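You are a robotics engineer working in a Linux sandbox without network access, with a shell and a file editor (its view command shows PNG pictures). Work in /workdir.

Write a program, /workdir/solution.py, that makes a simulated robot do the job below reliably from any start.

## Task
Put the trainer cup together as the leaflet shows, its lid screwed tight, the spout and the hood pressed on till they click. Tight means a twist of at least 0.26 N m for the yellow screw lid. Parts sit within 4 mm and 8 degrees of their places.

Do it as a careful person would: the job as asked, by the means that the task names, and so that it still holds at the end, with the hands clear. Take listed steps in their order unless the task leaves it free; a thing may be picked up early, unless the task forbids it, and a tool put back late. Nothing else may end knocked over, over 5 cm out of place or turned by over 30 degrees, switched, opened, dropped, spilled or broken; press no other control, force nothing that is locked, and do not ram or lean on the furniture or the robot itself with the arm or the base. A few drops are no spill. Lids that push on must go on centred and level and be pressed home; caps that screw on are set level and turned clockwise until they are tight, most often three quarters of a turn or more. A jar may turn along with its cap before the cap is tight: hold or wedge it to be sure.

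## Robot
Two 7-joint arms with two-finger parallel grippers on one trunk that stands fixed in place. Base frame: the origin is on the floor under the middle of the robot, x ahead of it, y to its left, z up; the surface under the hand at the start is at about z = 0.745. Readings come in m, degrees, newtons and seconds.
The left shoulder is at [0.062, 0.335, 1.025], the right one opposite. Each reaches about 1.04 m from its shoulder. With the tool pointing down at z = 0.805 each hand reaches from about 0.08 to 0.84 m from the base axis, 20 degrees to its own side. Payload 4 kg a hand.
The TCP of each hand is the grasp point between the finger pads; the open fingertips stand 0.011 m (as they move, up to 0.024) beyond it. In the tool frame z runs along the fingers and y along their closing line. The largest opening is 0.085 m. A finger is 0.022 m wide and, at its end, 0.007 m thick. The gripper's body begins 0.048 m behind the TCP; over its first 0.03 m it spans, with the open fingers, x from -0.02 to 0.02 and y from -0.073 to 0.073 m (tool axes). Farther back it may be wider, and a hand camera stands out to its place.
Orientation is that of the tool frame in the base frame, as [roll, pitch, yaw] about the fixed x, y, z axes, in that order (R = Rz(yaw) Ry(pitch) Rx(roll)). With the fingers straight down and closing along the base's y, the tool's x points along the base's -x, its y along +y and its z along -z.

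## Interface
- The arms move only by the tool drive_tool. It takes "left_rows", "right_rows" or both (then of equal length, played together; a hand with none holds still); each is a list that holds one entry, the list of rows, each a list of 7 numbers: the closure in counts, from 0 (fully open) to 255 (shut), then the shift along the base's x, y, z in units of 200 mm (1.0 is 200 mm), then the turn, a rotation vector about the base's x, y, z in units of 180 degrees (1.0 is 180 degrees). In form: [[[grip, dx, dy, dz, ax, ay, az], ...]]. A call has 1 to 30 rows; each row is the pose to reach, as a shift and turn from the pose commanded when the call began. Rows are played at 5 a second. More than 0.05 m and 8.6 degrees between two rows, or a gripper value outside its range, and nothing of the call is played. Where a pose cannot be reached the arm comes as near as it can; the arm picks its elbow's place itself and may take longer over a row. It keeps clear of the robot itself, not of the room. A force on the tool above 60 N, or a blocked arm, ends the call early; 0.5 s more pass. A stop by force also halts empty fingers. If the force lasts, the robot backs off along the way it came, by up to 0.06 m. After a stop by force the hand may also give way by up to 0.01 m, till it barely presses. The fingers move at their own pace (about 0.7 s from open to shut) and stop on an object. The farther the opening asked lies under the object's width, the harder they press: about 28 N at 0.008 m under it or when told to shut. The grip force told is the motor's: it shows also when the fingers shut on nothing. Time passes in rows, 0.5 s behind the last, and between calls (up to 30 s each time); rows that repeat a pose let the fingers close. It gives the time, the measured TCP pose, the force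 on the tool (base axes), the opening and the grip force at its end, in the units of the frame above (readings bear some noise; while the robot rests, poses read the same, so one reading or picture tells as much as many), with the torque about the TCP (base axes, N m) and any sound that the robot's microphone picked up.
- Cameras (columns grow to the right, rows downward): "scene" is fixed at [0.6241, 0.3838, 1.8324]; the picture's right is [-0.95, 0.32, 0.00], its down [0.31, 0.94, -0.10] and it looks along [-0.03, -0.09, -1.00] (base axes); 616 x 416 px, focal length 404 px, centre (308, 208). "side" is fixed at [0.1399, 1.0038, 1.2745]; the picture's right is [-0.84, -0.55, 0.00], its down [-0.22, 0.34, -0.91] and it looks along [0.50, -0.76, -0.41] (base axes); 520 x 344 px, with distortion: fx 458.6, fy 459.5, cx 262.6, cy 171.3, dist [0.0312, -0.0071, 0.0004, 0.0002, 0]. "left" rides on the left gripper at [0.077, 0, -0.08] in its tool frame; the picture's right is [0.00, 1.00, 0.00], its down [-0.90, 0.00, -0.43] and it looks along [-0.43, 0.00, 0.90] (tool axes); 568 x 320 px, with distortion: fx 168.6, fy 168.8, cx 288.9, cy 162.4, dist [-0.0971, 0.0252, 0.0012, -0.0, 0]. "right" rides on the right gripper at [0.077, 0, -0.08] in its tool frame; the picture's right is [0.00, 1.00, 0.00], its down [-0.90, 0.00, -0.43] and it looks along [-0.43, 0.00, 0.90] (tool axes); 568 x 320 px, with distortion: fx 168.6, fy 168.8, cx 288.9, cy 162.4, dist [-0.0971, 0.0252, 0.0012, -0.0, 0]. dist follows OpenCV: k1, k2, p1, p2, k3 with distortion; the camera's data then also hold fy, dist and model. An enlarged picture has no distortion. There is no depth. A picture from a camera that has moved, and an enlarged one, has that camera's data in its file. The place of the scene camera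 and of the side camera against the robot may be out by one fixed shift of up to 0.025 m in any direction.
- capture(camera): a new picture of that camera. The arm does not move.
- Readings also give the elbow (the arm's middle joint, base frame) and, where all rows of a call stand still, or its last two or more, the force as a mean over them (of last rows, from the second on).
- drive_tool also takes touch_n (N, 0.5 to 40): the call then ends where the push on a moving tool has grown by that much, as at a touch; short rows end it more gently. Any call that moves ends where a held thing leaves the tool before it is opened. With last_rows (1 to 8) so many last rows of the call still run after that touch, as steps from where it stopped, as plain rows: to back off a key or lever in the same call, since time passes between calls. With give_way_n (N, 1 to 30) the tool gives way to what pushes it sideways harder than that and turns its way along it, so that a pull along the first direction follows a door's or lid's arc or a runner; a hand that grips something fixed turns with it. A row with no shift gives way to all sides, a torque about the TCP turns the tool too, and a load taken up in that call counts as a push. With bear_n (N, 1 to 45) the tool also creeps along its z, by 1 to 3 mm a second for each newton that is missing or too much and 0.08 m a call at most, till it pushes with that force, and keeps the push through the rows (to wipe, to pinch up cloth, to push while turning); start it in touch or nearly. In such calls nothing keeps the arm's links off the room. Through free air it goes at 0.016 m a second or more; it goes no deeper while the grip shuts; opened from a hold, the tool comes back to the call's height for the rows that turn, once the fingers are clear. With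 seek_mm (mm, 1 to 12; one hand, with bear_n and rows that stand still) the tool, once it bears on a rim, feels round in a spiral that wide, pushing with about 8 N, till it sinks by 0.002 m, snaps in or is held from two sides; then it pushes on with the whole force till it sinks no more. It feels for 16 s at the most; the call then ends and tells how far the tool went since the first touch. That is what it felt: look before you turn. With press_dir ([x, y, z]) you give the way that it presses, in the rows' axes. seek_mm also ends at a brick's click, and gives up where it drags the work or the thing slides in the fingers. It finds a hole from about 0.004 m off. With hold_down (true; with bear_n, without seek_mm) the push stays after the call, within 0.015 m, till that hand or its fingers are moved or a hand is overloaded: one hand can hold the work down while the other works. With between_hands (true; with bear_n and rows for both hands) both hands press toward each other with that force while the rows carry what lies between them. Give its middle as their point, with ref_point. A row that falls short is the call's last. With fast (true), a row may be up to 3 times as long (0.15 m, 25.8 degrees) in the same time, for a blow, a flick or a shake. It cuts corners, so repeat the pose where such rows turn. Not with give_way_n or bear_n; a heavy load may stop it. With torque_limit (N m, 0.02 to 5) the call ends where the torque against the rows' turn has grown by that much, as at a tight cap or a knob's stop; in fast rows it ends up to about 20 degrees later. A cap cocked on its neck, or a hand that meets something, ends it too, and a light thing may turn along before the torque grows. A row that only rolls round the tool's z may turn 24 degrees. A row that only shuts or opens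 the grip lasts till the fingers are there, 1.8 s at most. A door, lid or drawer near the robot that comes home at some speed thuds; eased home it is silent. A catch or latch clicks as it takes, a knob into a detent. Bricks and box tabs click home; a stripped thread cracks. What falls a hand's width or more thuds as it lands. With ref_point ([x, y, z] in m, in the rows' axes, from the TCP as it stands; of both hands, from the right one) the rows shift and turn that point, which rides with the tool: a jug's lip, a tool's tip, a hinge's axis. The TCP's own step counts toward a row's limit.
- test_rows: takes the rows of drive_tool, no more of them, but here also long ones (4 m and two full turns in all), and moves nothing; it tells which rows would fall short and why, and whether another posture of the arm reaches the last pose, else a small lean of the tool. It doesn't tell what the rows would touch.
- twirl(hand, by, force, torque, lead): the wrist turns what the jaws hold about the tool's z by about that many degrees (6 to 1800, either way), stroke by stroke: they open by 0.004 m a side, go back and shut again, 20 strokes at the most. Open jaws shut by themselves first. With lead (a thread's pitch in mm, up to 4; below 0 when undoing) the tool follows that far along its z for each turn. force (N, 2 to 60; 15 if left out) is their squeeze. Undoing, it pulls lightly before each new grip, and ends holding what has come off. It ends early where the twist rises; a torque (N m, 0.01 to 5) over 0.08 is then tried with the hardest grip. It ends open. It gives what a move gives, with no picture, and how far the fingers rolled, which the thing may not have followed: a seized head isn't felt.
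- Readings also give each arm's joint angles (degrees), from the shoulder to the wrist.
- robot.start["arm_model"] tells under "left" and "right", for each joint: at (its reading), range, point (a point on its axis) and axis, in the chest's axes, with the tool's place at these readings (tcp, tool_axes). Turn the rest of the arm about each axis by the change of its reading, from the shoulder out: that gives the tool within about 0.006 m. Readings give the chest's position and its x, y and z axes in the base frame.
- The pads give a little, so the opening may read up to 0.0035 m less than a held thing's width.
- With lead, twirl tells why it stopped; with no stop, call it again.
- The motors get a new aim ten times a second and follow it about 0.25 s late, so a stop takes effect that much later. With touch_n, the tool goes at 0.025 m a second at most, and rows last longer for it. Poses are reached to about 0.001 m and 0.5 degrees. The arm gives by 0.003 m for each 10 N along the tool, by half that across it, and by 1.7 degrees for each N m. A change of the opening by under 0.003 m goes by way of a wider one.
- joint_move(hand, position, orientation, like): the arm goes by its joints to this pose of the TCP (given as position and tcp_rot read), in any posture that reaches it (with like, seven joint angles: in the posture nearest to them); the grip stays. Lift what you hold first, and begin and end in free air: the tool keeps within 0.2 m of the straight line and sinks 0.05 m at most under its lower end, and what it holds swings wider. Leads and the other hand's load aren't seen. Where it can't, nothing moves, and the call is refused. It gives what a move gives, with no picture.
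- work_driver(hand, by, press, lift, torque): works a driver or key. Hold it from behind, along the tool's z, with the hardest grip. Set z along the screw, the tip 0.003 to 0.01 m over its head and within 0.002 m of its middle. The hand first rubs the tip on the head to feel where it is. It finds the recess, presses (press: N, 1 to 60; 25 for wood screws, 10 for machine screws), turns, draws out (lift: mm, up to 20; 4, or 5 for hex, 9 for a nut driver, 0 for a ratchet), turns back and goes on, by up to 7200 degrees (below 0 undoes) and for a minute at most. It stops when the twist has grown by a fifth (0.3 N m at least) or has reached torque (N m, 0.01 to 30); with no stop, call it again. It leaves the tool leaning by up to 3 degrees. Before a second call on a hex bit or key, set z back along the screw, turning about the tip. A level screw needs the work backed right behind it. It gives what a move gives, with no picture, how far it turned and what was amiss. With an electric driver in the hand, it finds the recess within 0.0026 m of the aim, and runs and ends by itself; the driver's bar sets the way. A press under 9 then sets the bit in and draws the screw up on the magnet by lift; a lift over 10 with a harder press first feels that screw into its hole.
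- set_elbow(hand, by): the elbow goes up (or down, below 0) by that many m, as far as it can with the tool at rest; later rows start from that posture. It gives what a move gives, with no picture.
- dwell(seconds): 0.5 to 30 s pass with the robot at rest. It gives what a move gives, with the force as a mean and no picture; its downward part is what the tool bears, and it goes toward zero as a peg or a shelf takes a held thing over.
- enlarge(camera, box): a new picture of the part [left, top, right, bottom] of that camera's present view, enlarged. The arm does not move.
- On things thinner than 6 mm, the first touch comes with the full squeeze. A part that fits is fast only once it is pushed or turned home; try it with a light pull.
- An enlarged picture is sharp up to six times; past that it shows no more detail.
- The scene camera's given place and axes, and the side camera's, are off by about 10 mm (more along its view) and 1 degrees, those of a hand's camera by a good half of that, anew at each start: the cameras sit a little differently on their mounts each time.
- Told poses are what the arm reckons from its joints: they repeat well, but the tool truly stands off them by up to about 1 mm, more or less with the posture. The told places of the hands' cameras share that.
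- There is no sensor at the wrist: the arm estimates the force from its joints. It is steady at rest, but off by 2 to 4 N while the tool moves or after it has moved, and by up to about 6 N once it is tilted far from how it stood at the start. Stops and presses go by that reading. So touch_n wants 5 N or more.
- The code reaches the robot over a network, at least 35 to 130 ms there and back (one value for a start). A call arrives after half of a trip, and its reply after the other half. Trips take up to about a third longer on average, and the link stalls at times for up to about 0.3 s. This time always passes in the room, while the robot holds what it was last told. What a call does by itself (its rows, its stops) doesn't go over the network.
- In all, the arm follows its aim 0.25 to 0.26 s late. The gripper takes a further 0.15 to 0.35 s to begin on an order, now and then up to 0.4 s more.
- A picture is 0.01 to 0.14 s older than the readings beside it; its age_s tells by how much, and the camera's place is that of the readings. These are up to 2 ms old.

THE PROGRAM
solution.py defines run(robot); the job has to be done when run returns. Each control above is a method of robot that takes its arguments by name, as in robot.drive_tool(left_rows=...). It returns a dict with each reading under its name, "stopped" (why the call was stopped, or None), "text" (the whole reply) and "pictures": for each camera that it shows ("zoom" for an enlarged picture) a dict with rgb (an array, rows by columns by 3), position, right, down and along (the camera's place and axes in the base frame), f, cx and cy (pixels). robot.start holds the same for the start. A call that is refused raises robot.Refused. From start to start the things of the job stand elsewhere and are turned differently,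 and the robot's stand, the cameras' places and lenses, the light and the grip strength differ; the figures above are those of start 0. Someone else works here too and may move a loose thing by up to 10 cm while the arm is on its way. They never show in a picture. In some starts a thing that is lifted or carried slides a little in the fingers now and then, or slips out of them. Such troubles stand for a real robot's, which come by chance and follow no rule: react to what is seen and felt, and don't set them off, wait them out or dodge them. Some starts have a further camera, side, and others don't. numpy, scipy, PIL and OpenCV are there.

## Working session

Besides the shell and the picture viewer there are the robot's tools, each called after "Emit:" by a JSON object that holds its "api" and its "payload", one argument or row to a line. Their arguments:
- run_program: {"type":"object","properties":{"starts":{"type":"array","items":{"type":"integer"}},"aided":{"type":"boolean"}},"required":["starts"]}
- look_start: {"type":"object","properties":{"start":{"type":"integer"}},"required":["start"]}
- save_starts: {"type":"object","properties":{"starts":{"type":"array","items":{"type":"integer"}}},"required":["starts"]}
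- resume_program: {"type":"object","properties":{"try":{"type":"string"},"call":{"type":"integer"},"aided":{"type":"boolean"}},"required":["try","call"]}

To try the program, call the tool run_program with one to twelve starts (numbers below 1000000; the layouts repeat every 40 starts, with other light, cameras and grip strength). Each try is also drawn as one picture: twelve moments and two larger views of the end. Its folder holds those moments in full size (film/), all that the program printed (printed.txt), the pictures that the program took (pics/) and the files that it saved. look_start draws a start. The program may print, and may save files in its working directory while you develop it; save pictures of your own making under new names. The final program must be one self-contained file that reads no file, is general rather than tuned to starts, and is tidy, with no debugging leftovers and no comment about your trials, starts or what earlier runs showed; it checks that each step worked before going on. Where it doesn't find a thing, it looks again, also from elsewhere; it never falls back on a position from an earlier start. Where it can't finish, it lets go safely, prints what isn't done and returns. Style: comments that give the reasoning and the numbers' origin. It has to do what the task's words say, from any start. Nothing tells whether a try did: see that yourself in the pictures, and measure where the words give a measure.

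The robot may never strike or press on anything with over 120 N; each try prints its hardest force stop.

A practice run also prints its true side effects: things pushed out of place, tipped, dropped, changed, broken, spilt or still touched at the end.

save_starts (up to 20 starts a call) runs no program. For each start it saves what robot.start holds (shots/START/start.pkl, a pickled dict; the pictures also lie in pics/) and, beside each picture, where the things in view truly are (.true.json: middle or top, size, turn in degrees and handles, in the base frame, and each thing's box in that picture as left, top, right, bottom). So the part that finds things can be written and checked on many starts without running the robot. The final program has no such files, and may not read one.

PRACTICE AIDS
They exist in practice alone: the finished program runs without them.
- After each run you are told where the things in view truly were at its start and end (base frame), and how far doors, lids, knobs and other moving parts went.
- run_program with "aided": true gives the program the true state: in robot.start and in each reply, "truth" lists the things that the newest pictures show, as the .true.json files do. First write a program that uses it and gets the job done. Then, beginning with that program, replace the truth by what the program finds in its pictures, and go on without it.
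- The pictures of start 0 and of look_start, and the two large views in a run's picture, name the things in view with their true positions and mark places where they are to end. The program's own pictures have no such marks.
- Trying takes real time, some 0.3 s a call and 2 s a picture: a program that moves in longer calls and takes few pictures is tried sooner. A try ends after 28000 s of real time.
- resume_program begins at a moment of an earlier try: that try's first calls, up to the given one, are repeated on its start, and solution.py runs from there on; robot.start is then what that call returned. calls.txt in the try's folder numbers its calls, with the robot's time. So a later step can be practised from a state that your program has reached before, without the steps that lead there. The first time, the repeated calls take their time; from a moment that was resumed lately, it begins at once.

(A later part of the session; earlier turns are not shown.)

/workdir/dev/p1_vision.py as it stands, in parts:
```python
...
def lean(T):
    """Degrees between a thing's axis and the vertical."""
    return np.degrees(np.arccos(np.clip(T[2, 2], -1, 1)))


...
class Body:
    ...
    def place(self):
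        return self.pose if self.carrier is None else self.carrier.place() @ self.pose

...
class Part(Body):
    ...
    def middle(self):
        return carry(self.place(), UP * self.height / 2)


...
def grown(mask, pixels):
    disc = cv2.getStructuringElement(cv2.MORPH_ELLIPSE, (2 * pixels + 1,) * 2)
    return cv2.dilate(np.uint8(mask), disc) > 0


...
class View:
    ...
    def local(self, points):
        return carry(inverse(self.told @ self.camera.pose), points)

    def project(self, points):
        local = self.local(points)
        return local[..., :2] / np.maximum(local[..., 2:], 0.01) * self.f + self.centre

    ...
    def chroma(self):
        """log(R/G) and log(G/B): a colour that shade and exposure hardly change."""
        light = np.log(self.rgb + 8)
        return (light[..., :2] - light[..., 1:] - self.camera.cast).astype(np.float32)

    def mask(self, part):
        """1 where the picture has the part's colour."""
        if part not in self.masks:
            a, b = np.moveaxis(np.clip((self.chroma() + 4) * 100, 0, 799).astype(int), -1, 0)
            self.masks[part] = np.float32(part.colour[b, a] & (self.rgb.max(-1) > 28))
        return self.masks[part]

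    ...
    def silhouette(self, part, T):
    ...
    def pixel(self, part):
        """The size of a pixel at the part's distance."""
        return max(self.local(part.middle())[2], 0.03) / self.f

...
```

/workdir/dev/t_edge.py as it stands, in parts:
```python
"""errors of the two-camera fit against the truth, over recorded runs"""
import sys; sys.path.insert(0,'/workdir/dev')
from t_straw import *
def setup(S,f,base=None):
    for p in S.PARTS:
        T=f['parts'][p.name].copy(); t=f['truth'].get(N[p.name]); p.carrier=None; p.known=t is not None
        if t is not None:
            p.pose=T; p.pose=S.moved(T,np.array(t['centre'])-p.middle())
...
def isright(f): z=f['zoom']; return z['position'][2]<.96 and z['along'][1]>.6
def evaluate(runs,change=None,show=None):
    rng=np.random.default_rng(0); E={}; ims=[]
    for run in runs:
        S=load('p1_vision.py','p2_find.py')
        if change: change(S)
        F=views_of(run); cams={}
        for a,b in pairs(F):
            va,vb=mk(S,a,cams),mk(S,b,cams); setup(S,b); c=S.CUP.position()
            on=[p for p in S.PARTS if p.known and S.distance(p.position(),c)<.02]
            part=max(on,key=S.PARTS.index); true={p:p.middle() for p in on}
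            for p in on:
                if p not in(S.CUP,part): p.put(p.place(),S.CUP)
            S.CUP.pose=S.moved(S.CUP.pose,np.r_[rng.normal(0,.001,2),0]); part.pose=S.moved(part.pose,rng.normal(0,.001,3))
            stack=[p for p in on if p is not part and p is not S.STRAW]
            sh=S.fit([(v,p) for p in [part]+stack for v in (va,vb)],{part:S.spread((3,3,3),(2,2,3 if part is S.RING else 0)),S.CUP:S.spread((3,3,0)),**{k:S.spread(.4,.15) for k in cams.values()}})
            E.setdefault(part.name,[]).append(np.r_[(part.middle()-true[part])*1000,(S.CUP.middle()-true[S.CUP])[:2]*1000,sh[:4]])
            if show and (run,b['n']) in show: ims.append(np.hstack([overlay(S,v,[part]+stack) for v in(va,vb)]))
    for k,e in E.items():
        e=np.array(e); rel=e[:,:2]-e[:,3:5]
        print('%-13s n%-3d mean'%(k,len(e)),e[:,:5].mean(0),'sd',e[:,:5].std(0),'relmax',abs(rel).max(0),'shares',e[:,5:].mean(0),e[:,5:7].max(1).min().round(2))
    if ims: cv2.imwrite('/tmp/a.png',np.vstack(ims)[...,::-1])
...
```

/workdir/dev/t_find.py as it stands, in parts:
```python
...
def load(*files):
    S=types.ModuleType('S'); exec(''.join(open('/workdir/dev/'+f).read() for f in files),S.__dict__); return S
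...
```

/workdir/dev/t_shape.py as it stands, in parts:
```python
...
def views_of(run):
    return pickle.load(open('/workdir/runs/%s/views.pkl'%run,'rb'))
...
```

View /tmp/a.png

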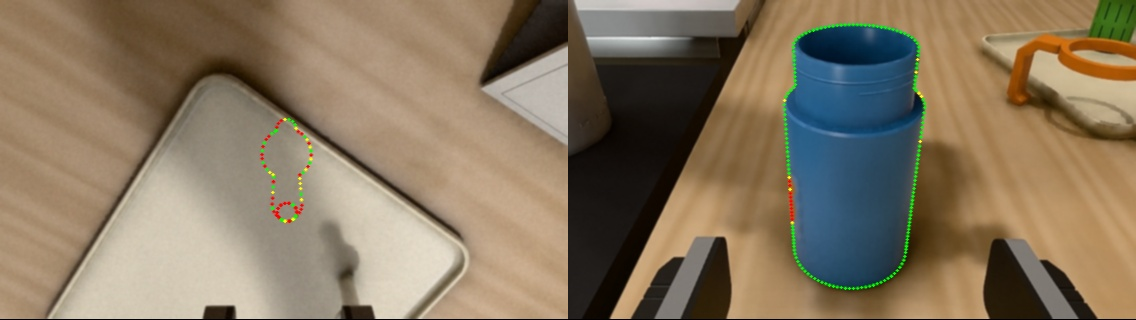

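```bash
cd /workdir && sed -n '/> screw/,$p' runs/021_start44/trace.txt | grep -v 'cam.\[\|plan_grip\|locate\|> twist' | cut -c1-215 | head -70; python3 - <<'E'
import cv2,numpy as np,glob
r=lambda s,i:cv2.imread('runs/021_start%d/fits/%03d.jpg'%(s,i))[:320]
last=sorted(glob.glob('runs/021_start44/fits/*'))[-1]
cv2.imwrite('/tmp/a.png',np.vstack([np.hstack([r(46,22),r(46,23)]),np.hstack([r(43,34),r(43,36)]),r(42,25),cv2.imread(last)[:320]]))
E
```

```text
 221.8 #156  > screw
 226.6 #157   . drive l 19  [420.4 212.9 935.5] o72.8 g0 F [-1.2 -1.9 -0.6] q [  25   17   10  109   -4   54 -149]  
 227.9 #158   . drive r 4  [419.9 167.9 815.7] o68.0 g0 F [ 1.6 -0.1 -1. ] q [-13  98 -66 108  62 -14  41]  
 230.5 #159   . drive r 10 {'touch_n': 8} [419.9 206.4 808.7] o68.0 g0 F [ 1.8 -0.3 -2.2] q [ -7  98 -65 103  60 -16  41]  
 232.5 #160   . drive r 2  [420.  206.6 808.9] o57.6 g32 F [ 2.1  0.3 -1.5] q [ -7  98 -65 103  60 -16  41]  
 234.1 #161   . drive l 5  [419.4 212.9 880.4] o72.8 g0 F [ 1.   0.1 -0.1] q [  25   22    9  114   -6   44 -147]  
 236.1 #162   . drive l 2  [419.5 212.8 880.9] o58.7 g32 F [ 0.6 -0.4 -0.6] q [  24   22    9  114   -6   44 -146]  
 238.3 #163   . drive l 8 {'bear_n': 6, 'torque_limit': 0.28} [419.5 212.7 880.4] o58.7 g33 F [-1.1  1.3 -1.7] q [  17   22    0  114   -1   44 -110] stopped in row 3 (left hand): the torque grew by the amount asked
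 239.9 #164   . drive l 5 {'bear_n': 8, 'torque_limit': 0.8} [420.1 212.7 879.9] o58.7 g33 F [-2.5  1.9  7.6] q [  15   22   -2  113    0   44 -104]  
 243.0 #167   < twist np.float64(0.12333333333333334)
 244.8 #168   . drive l 2  [420.  212.6 880. ] o70.8 g0 F [-0.8  0.4 -1. ] q [  15   22   -2  114    0   44 -104]  
 248.0 #171   < twist np.float64(0.05833333333333334)
 248.7 #172   . drive l 1  [420.2 212.3 875.9] o70.8 g0 F [-0.3 -0.3 -0.5] q [  15   23   -2  114    0   44 -104]  
 250.6 #173   . drive l 2  [419.9 212.3 876. ] o58.7 g32 F [-0.4 -0.2 -0.2] q [  15   23   -2  114    0   44 -104]  
 254.9 #174   . drive l 8 {'bear_n': 6, 'torque_limit': 0.28} [420.1 212.7 873.9] o58.7 g32 F [-1.   0.3  5.7] q [-11  28 -39 113  23  46  17]  
 258.3 #175   . drive l 6 {'bear_n': 6, 'torque_limit': 0.28} [419.9 212.7 872.6] o58.7 g32 F [-3.   1.2  8.7] q [-26  41 -66 113  44  57 104]  
 260.0 #176   . drive l 2  [419.9 212.8 872.6] o70.8 g0 F [-1.1  0.  -0.5] q [-26  41 -66 113  44  57 104]  
 260.8 #177   . drive l 1  [419.7 212.8 870.5] o70.8 g0 F [-1.4 -0.4 -0.9] q [-25  41 -66 113  45  57 103]  
 263.2 #178   . drive l 8  [420.2 211.9 870.8] o70.8 g0 F [ 0.7  1.  -0.4] q [ 52  28  48 116 -29  48  27]  
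 266.1 #179   . drive l 9  [420.1 212.7 870. ] o70.8 g0 F [ 0.   2.8 -1.1] q [ 68  60  96 116 -61  83 -89]  
 268.1 #180   . drive l 2  [419.8 212.8 870.3] o58.7 g33 F [-0.2  2.2 -1.7] q [ 68  60  96 116 -60  83 -89]  
 272.6 #181   . drive l 9 {'bear_n': 6, 'torque_limit': 0.28} [420.1 212.3 868.3] o58.7 g32 F [-0.6  1.3  4.8] q [ 58  33  58 116 -36  52  38]  
 274.0 #182   . drive l 2 {'bear_n': 6, 'torque_limit': 0.28} [419.9 212.3 867.9] o58.7 g32 F [-0.3  1.8  6. ] q [ 52  29  47 116 -29  47  64]  
 275.8 #183   . drive l 2  [419.7 212.3 867.9] o70.8 g0 F [ 0.2  1.  -1.5] q [ 52  29  47 116 -29  47  64]  
 276.5 #184   . drive l 1  [419.7 212.3 867.9] o70.8 g0 F [ 0.3  1.1 -1.5] q [ 52  29  47 116 -29  47  64]  
 278.4 #185   . drive l 2  [419.7 212.3 868.1] o58.7 g32 F [ 0.7  0.2 -0.3] q [ 52  29  47 116 -29  47  64]  
 281.7 #186   . drive l 19 {'bear_n': 6, 'torque_limit': 0.28} [420.1 212.  867.6] o58.7 g34 F [-0.3 -0.2 -1.1] q [ 38  25  27 115 -16  44 114] stopped in row 12 (left hand): the torque grew by the amount asked; the
 283.7 #187   . drive l 5 {'bear_n': 12, 'torque_limit': 0.8} [421.9 211.7 866.7] o58.7 g33 F [-0.5 -0.5 -0.7] q [ 36  25  25 115 -16  44 117] stopped in row 5 (left hand): the torque grew by the amount asked; the c
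 286.9 #190   < twist np.float64(-0.22)
 288.4 #191   . drive l 2  [421.7 211.8 866.7] o70.8 g0 F [-0.1  0.  -1.3] q [ 36  25  25 115 -16  44 117]  
 291.6 #194   < twist np.float64(-0.09999999999999999)
 292.4 #195   . drive l 1  [421.7 211.8 866.7] o70.8 g0 F [-0.1  0.  -1.3] q [ 36  25  25 115 -16  43 117]  
 294.2 #196   . drive l 2  [421.7 211.8 866.9] o58.7 g33 F [-0.9  0.6 -0.1] q [ 36  25  25 115 -16  44 117]  
 295.1 #197   . drive l 8 {'bear_n': 6, 'torque_limit': 0.28} [422.6 211.3 866.7] o58.7 g33 F [-1.5 -2.2 -0.3] q [ 35  25  24 115 -15  44 118] stopped in row 2 (left hand): the torque grew by the amount asked; the c
 297.1 #198   . drive l 5 {'bear_n': 16, 'torque_limit': 0.8} [424.2 211.5 864.5] o58.7 g32 F [-3.  -1.  14.1] q [ 33  25  21 114 -14  43 124]  
 300.3 #201   < twist np.float64(0.19666666666666666)
 302.5 #202   . drive l 2  [422.9 211.7 864.5] o70.8 g0 F [ 0.2 -0.3 -1.4] q [ 33  25  21 115 -14  43 124]  
 305.7 #205   < twist np.float64(-0.075)
 306.4 #206   . drive l 1  [422.  211.4 858.9] o70.8 g0 F [ 0.2 -1.  -2.4] q [ 33  25  21 115 -14  42 125]  
 309.0 #207   . drive l 8  [422.8 211.6 859.3] o70.8 g0 F [ 0.3  0.7 -1.8] q [ 66  47  80 116 -53  66  16]  
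 311.6 #208   . drive l 7  [422.3 212.2 859.4] o70.8 g0 F [-1.4  0.7 -1.7] q [ 67  68 101 116 -66  91 -82]  
 313.5 #209   . drive l 2  [422.5 211.7 859.8] o58.1 g33 F [-1.8  0.5  2. ] q [ 67  68 101 116 -66  91 -83]  
 314.5 #210   . drive l 25 {'bear_n': 6, 'torque_limit': 0.28} [423.1 212.1 859.8] o58.1 g32 F [-2.2  2.   0.3] q [ 67  67 100 116 -66  89 -78] stopped in row 3 (left hand): the torque grew by the amount asked; the 
 315.8 #211   . drive l 5 {'bear_n': 16, 'torque_limit': 0.8} [423.8 212.4 859.8] o58.1 g32 F [-1.4  1.7  0. ] q [ 67  66 100 116 -65  88 -76] stopped in row 4 (left hand): the torque grew by the amount asked; the c
 318.9 #214   < twist np.float64(-0.12666666666666668)
 320.3 #215   . drive l 2  [423.8 212.4 859.8] o70.0 g0 F [-0.1  1.1 -0.8] q [ 67  66 100 116 -66  88 -76]  
 323.5 #218   < twist np.float64(0.010000000000000002)
 324.2 #219   . drive l 1  [423.7 212.5 858.6] o70.0 g0 F [-0.1  1.2 -1. ] q [ 67  67 100 116 -66  88 -76]  
 326.2 #220   . drive l 2  [423.7 212.5 858.8] o58.1 g32 F [ 0.7  0.3 -2.2] q [ 67  67 100 116 -66  88 -76]  
 327.0 #221   . drive l 26 {'bear_n': 6, 'torque_limit': 0.28} [424.1 212.3 858.7] o58.1 g33 F [ 0.3  0.3 -1.7] q [ 67  66  99 116 -65  88 -75] stopped in row 2 (left hand): the torque grew by the amount asked; the 
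 328.4 #222   . drive l 5 {'bear_n': 16, 'torque_limit': 0.8} [424.9 212.6 858.7] o58.1 g32 F [ 0.1 -0.7 -0.4] q [ 67  66  99 116 -65  87 -73] stopped in row 4 (left hand): the torque grew by the amount asked; the c
 331.5 #225   < twist np.float64(-0.14500000000000002)
 332.9 #226   . drive l 2  [424.8 212.7 858.7] o70.0 g0 F [-0.4  1.  -0.4] q [ 67  66  99 116 -65  87 -73]  
 336.1 #229   < twist np.float64(-0.09333333333333334)
 336.8 #230   . drive l 1  [424.8 212.7 858.7] o70.0 g0 F [-0.7  1.1 -0.6] q [ 67  66  99 116 -65  87 -73]  
 338.7 #231   . drive l 2  [424.8 212.7 858.8] o58.1 g33 F [-0.9 -0.3  2.3] q [ 67  66  99 116 -65  87 -73]  
 339.5 #232   . drive l 26 {'bear_n': 6, 'torque_limit': 0.28} [425.4 212.5 858.8] o58.1 g32 F [ 0.5  0.8 -0.4] q [ 67  65  98 116 -65  86 -72] stopped in row 2 (left hand): the torque grew by the amount asked; the 
 341.0 #233   . drive l 5 {'bear_n': 16, 'torque_limit': 0.8} [425.7 212.7 858.7] o58.1 g33 F [ 1.3  1.3 -1.4] q [ 67  64  98 117 -65  85 -69] stopped in row 4 (left hand): the torque grew by the amount asked; the c
 344.2 #236   < twist np.float64(-0.4116666666666666)
 345.5 #237   . drive l 2  [425.8 212.8 858.7] o71.3 g0 F [ 0.9  1.1 -2. ] q [ 67  64  98 117 -65  85 -69]  
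 348.7 #240   < twist np.float64(-0.17666666666666667)
 349.5 #241   . drive l 1  [425.8 212.8 858.7] o71.3 g0 F [ 1.   0.9 -2. ] q [ 67  64  98 117 -65  85 -69]  
 351.3 #242   . drive l 2  [425.8 212.8 858.8] o58.1 g33 F [ 0.8  0.1 -1.2] q [ 67  64  98 117 -65  85 -69]  
 352.2 #243   . drive l 26 {'bear_n': 6, 'torque_limit': 0.28} [426.3 212.6 858.8] o58.1 g32 F [-0.8 -0.4 -1.9] q [ 67  64  97 117 -65  85 -69] stopped in row 2 (left hand): the torque grew by the amount asked; the 
 353.6 #244   . drive l 5 {'bear_n': 16, 'torque_limit': 0.8} [427.  212.7 858.4] o58.3 g33 F [-1.4 -0.1 -1.5] q [ 67  63  96 117 -65  84 -66] stopped in row 4 (left hand): the torque grew by the amount asked; the c
 356.7 #247   < twist np.float64(-0.26333333333333336)
 358.5 #248   . drive l 2  [427.  212.9 858.4] o71.3 g0 F [-0.2  0.4 -1.7] q [ 67  63  96 117 -65  84 -66]  
 361.6 #251   < twist np.float64(-0.07333333333333332)
 362.4 #252   . drive l 1  [427.  212.8 858.4] o71.3 g0 F [ 0.   0.3 -1.6] q [ 67  63  96 117 -65  84 -66]  
 364.2 #253   . drive l 2  [427.1 212.8 858.6] o58.1 g32 F [ 0.7  0.1 -1. ] q [ 67  63  96 117 -65  84 -66]  
```

View /tmp/a.png

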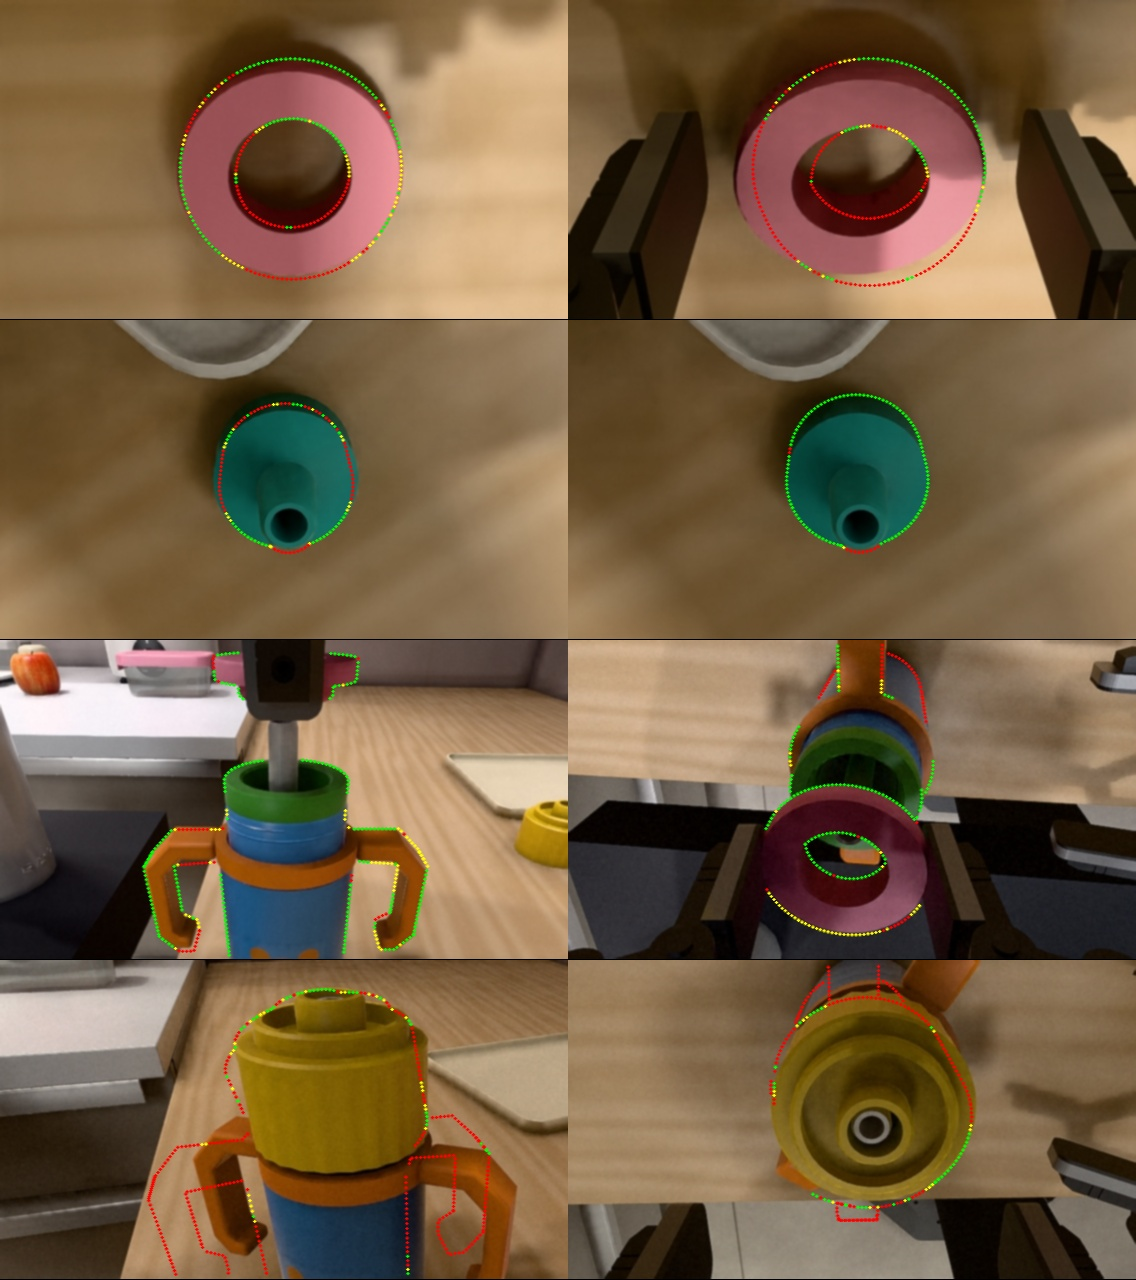

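```bash
cd /workdir && cat > dev/t_col.py <<'E'
import sys; sys.path.insert(0,'/workdir/dev')
from t_edge import *
H={}
runs=sys.argv[1:]
for run in runs:
    S=load('p1_vision.py','p2_find.py'); F=views_of(run); cams={}
    last={('r' if isright(f) else 'l'):f for f in F}
    for f in F:
        f['cast']=last['r' if isright(f) else 'l']['cast']
        if f['n']<30: f['mount']=last['l']['mount']
        v=mk(S,f,cams); f['parts']={k:(T if S.lean(T)<12 else np.eye(4)) for k,T in f['parts'].items()}
        if f['n']<15: continue
        setup(S,f); ps=[p for p in S.PARTS if p.known and f['truth'][N[p.name]]['n']>=f['n']-1]
        sil={p:v.silhouette(p,p.place()) for p in S.PARTS if p.known and v.local(p.middle())[2]>.05}
        fing=np.zeros(v.size[::-1],'u1')
        for b in f['fingers']:
            if v.local(b)[:,2].min()>.01: cv2.fillConvexPoly(fing,cv2.convexHull(np.int32(np.clip(v.project(b),-2e4,2e4))),1)
        fing=S.grown(fing,10); c=v.chroma(); bright=v.rgb.max(-1)
        for p in ps:
            if p not in sil or p is S.STRAW or v.pixel(p)>.0008: continue
            k=int(.0015/v.pixel(p))+1
            m=~S.grown(~sil[p],k)&~fing
            for q in sil:
                if q is not p: m&=~S.grown(sil[q],k)
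            if m.sum()>200 and v.mask(p)[m].mean()>.4: H.setdefault(p.name,[]).append(np.c_[c[m],bright[m]][::3])
        m=~S.grown(np.any(list(sil.values()),0),25)&~fing if sil else None
        if m is not None:
            vv,uu=np.mgrid[:v.size[1],:v.size[0]]; pl=v.told; ray=np.dstack([(uu-v.centre[0])/v.f,(vv-v.centre[1])/v.f,np.ones_like(uu)])@pl[:3,:3].T
            P=pl[:3,3]+ray*((S.TABLE-pl[2,3])/np.minimum(ray[...,2:],-1e-3))
            m&=(P[...,0]>.36)&(P[...,0]<.68)&(abs(P[...,1]-.3)<.45)
            H.setdefault('bg',[]).append(np.c_[c[m],bright[m]][::11])
tiles=[]
for name in ['bg']+[p.name for p in S.PARTS if p is not S.STRAW]:
    if name not in H: continue
    d=np.vstack(H[name]); d=d[d[:,2]>20]; K=80
    h=np.histogram2d(d[:,1],d[:,0],[np.arange(-1.5,3,1/K),np.arange(-2.4,2.4,1/K)])[0]
    im=cv2.applyColorMap(np.uint8(np.clip(np.log1p(h)/np.log1p(h.max())*255,0,255)),cv2.COLORMAP_INFERNO)
    for p in S.PARTS:
        if p.colour is not None:
            cs,_=cv2.findContours(p.colour,0,2); q=cs[0][:,0]/100-4
            cv2.polylines(im,[np.int32((q+(2.4,1.5))*K)],True,(0,255,0) if p.name==name else (120,120,120),1)
    for a in np.arange(-2,2.1,.5): cv2.putText(im,'%g'%a,(int((a+2.4)*K)-6,355),0,.35,(255,255,255))
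    for a in np.arange(-1,2.6,.5): cv2.putText(im,'%g'%a,(0,int((a+1.5)*K)+4),0,.35,(255,255,255))
    cv2.putText(im,name,(30,15),0,.5,(255,255,255)); tiles.append(im)
    print(name,len(d),np.percentile(d[:,2],[1,5,50]))
while len(tiles)%4: tiles.append(tiles[0]*0)
cv2.imwrite('/tmp/a.png',np.vstack([np.hstack(tiles[i:i+4]) for i in range(0,len(tiles),4)]))
E
python3 dev/t_col.py 021_start4{1,2,3,4,5,6}
```

```text
bg 1170549 [ 66.84  95.14 172.92]
cup 632582 [22.45 30.79 88.  ]
handle ring 311952 [ 59.63  77.73 139.24]
fruit basket 172921 [20.65 23.03 65.28]
seal ring 235375 [ 48.93  59.16 146.9 ]
screw lid 101733 [ 38.19  51.1  105.57]
spout 27187 [25.48 37.34 84.09]
hood 59170 [27.77 33.91 92.71]
```

View /tmp/a.png

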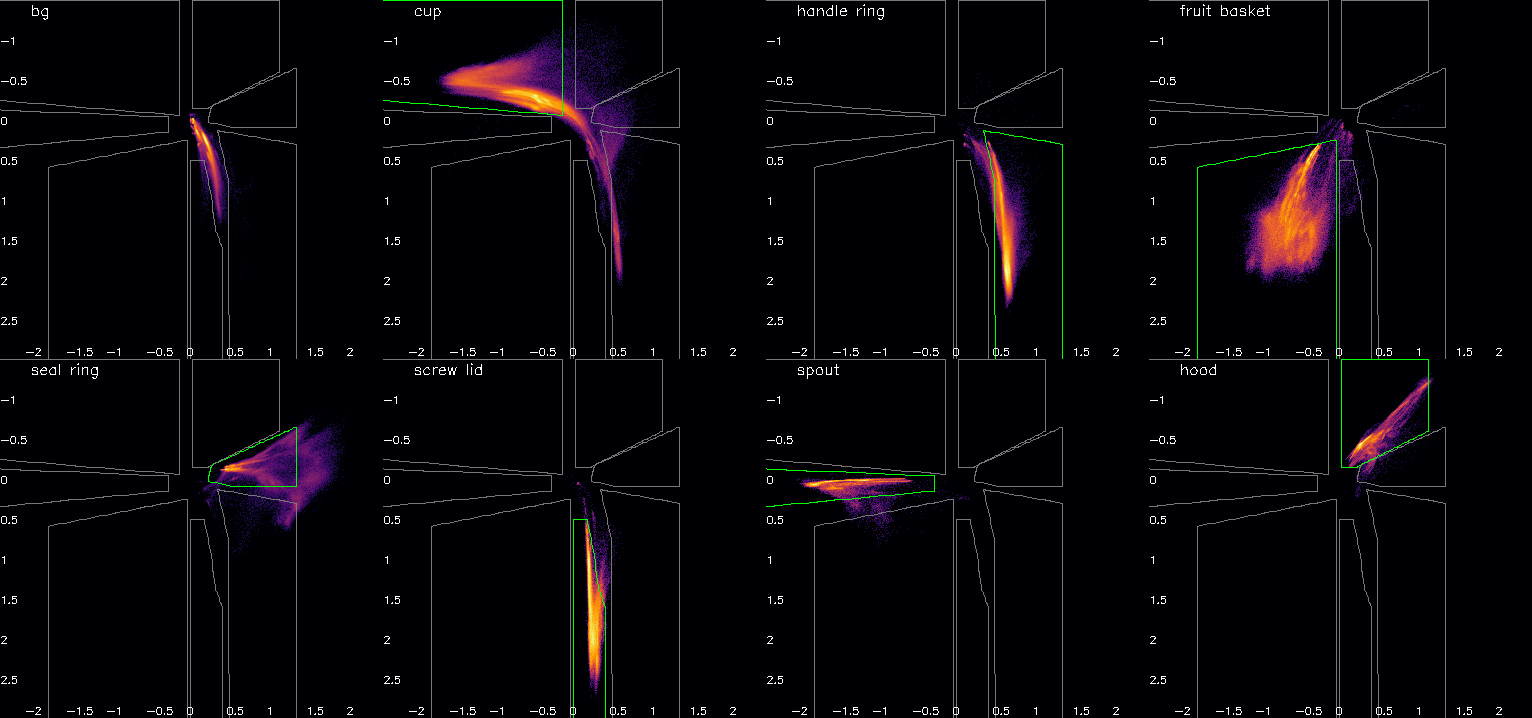

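```bash
cd /workdir && wc -l dev/*.py && cat dev/build.sh
```

```text
   23 dev/col.py
   29 dev/dims.py
   37 dev/exp.py
   24 dev/kin.py
   59 dev/lib0.py
  282 dev/old_vision.py
  384 dev/p1_vision.py
   82 dev/p2_find.py
  203 dev/p3_arm.py
  474 dev/p4_job.py
   22 dev/rect.py
   47 dev/t_col.py
   35 dev/t_edge.py
   24 dev/t_find.py
   26 dev/t_shape.py
   29 dev/t_straw.py
   14 dev/tab.py
   17 dev/tools.py
   80 dev/trace.py
 1891 total
#!/bin/bash
cd /workdir/dev
if [ "$1" = final ]; then cat p1_vision.py p2_find.py p3_arm.py p4_job.py > ../solution.py
else cat p1_vision.py p2_find.py p3_arm.py p4_job.py trace.py > ../solution.py; fi
python3 -m py_compile ../solution.py && wc -l ../solution.py
```

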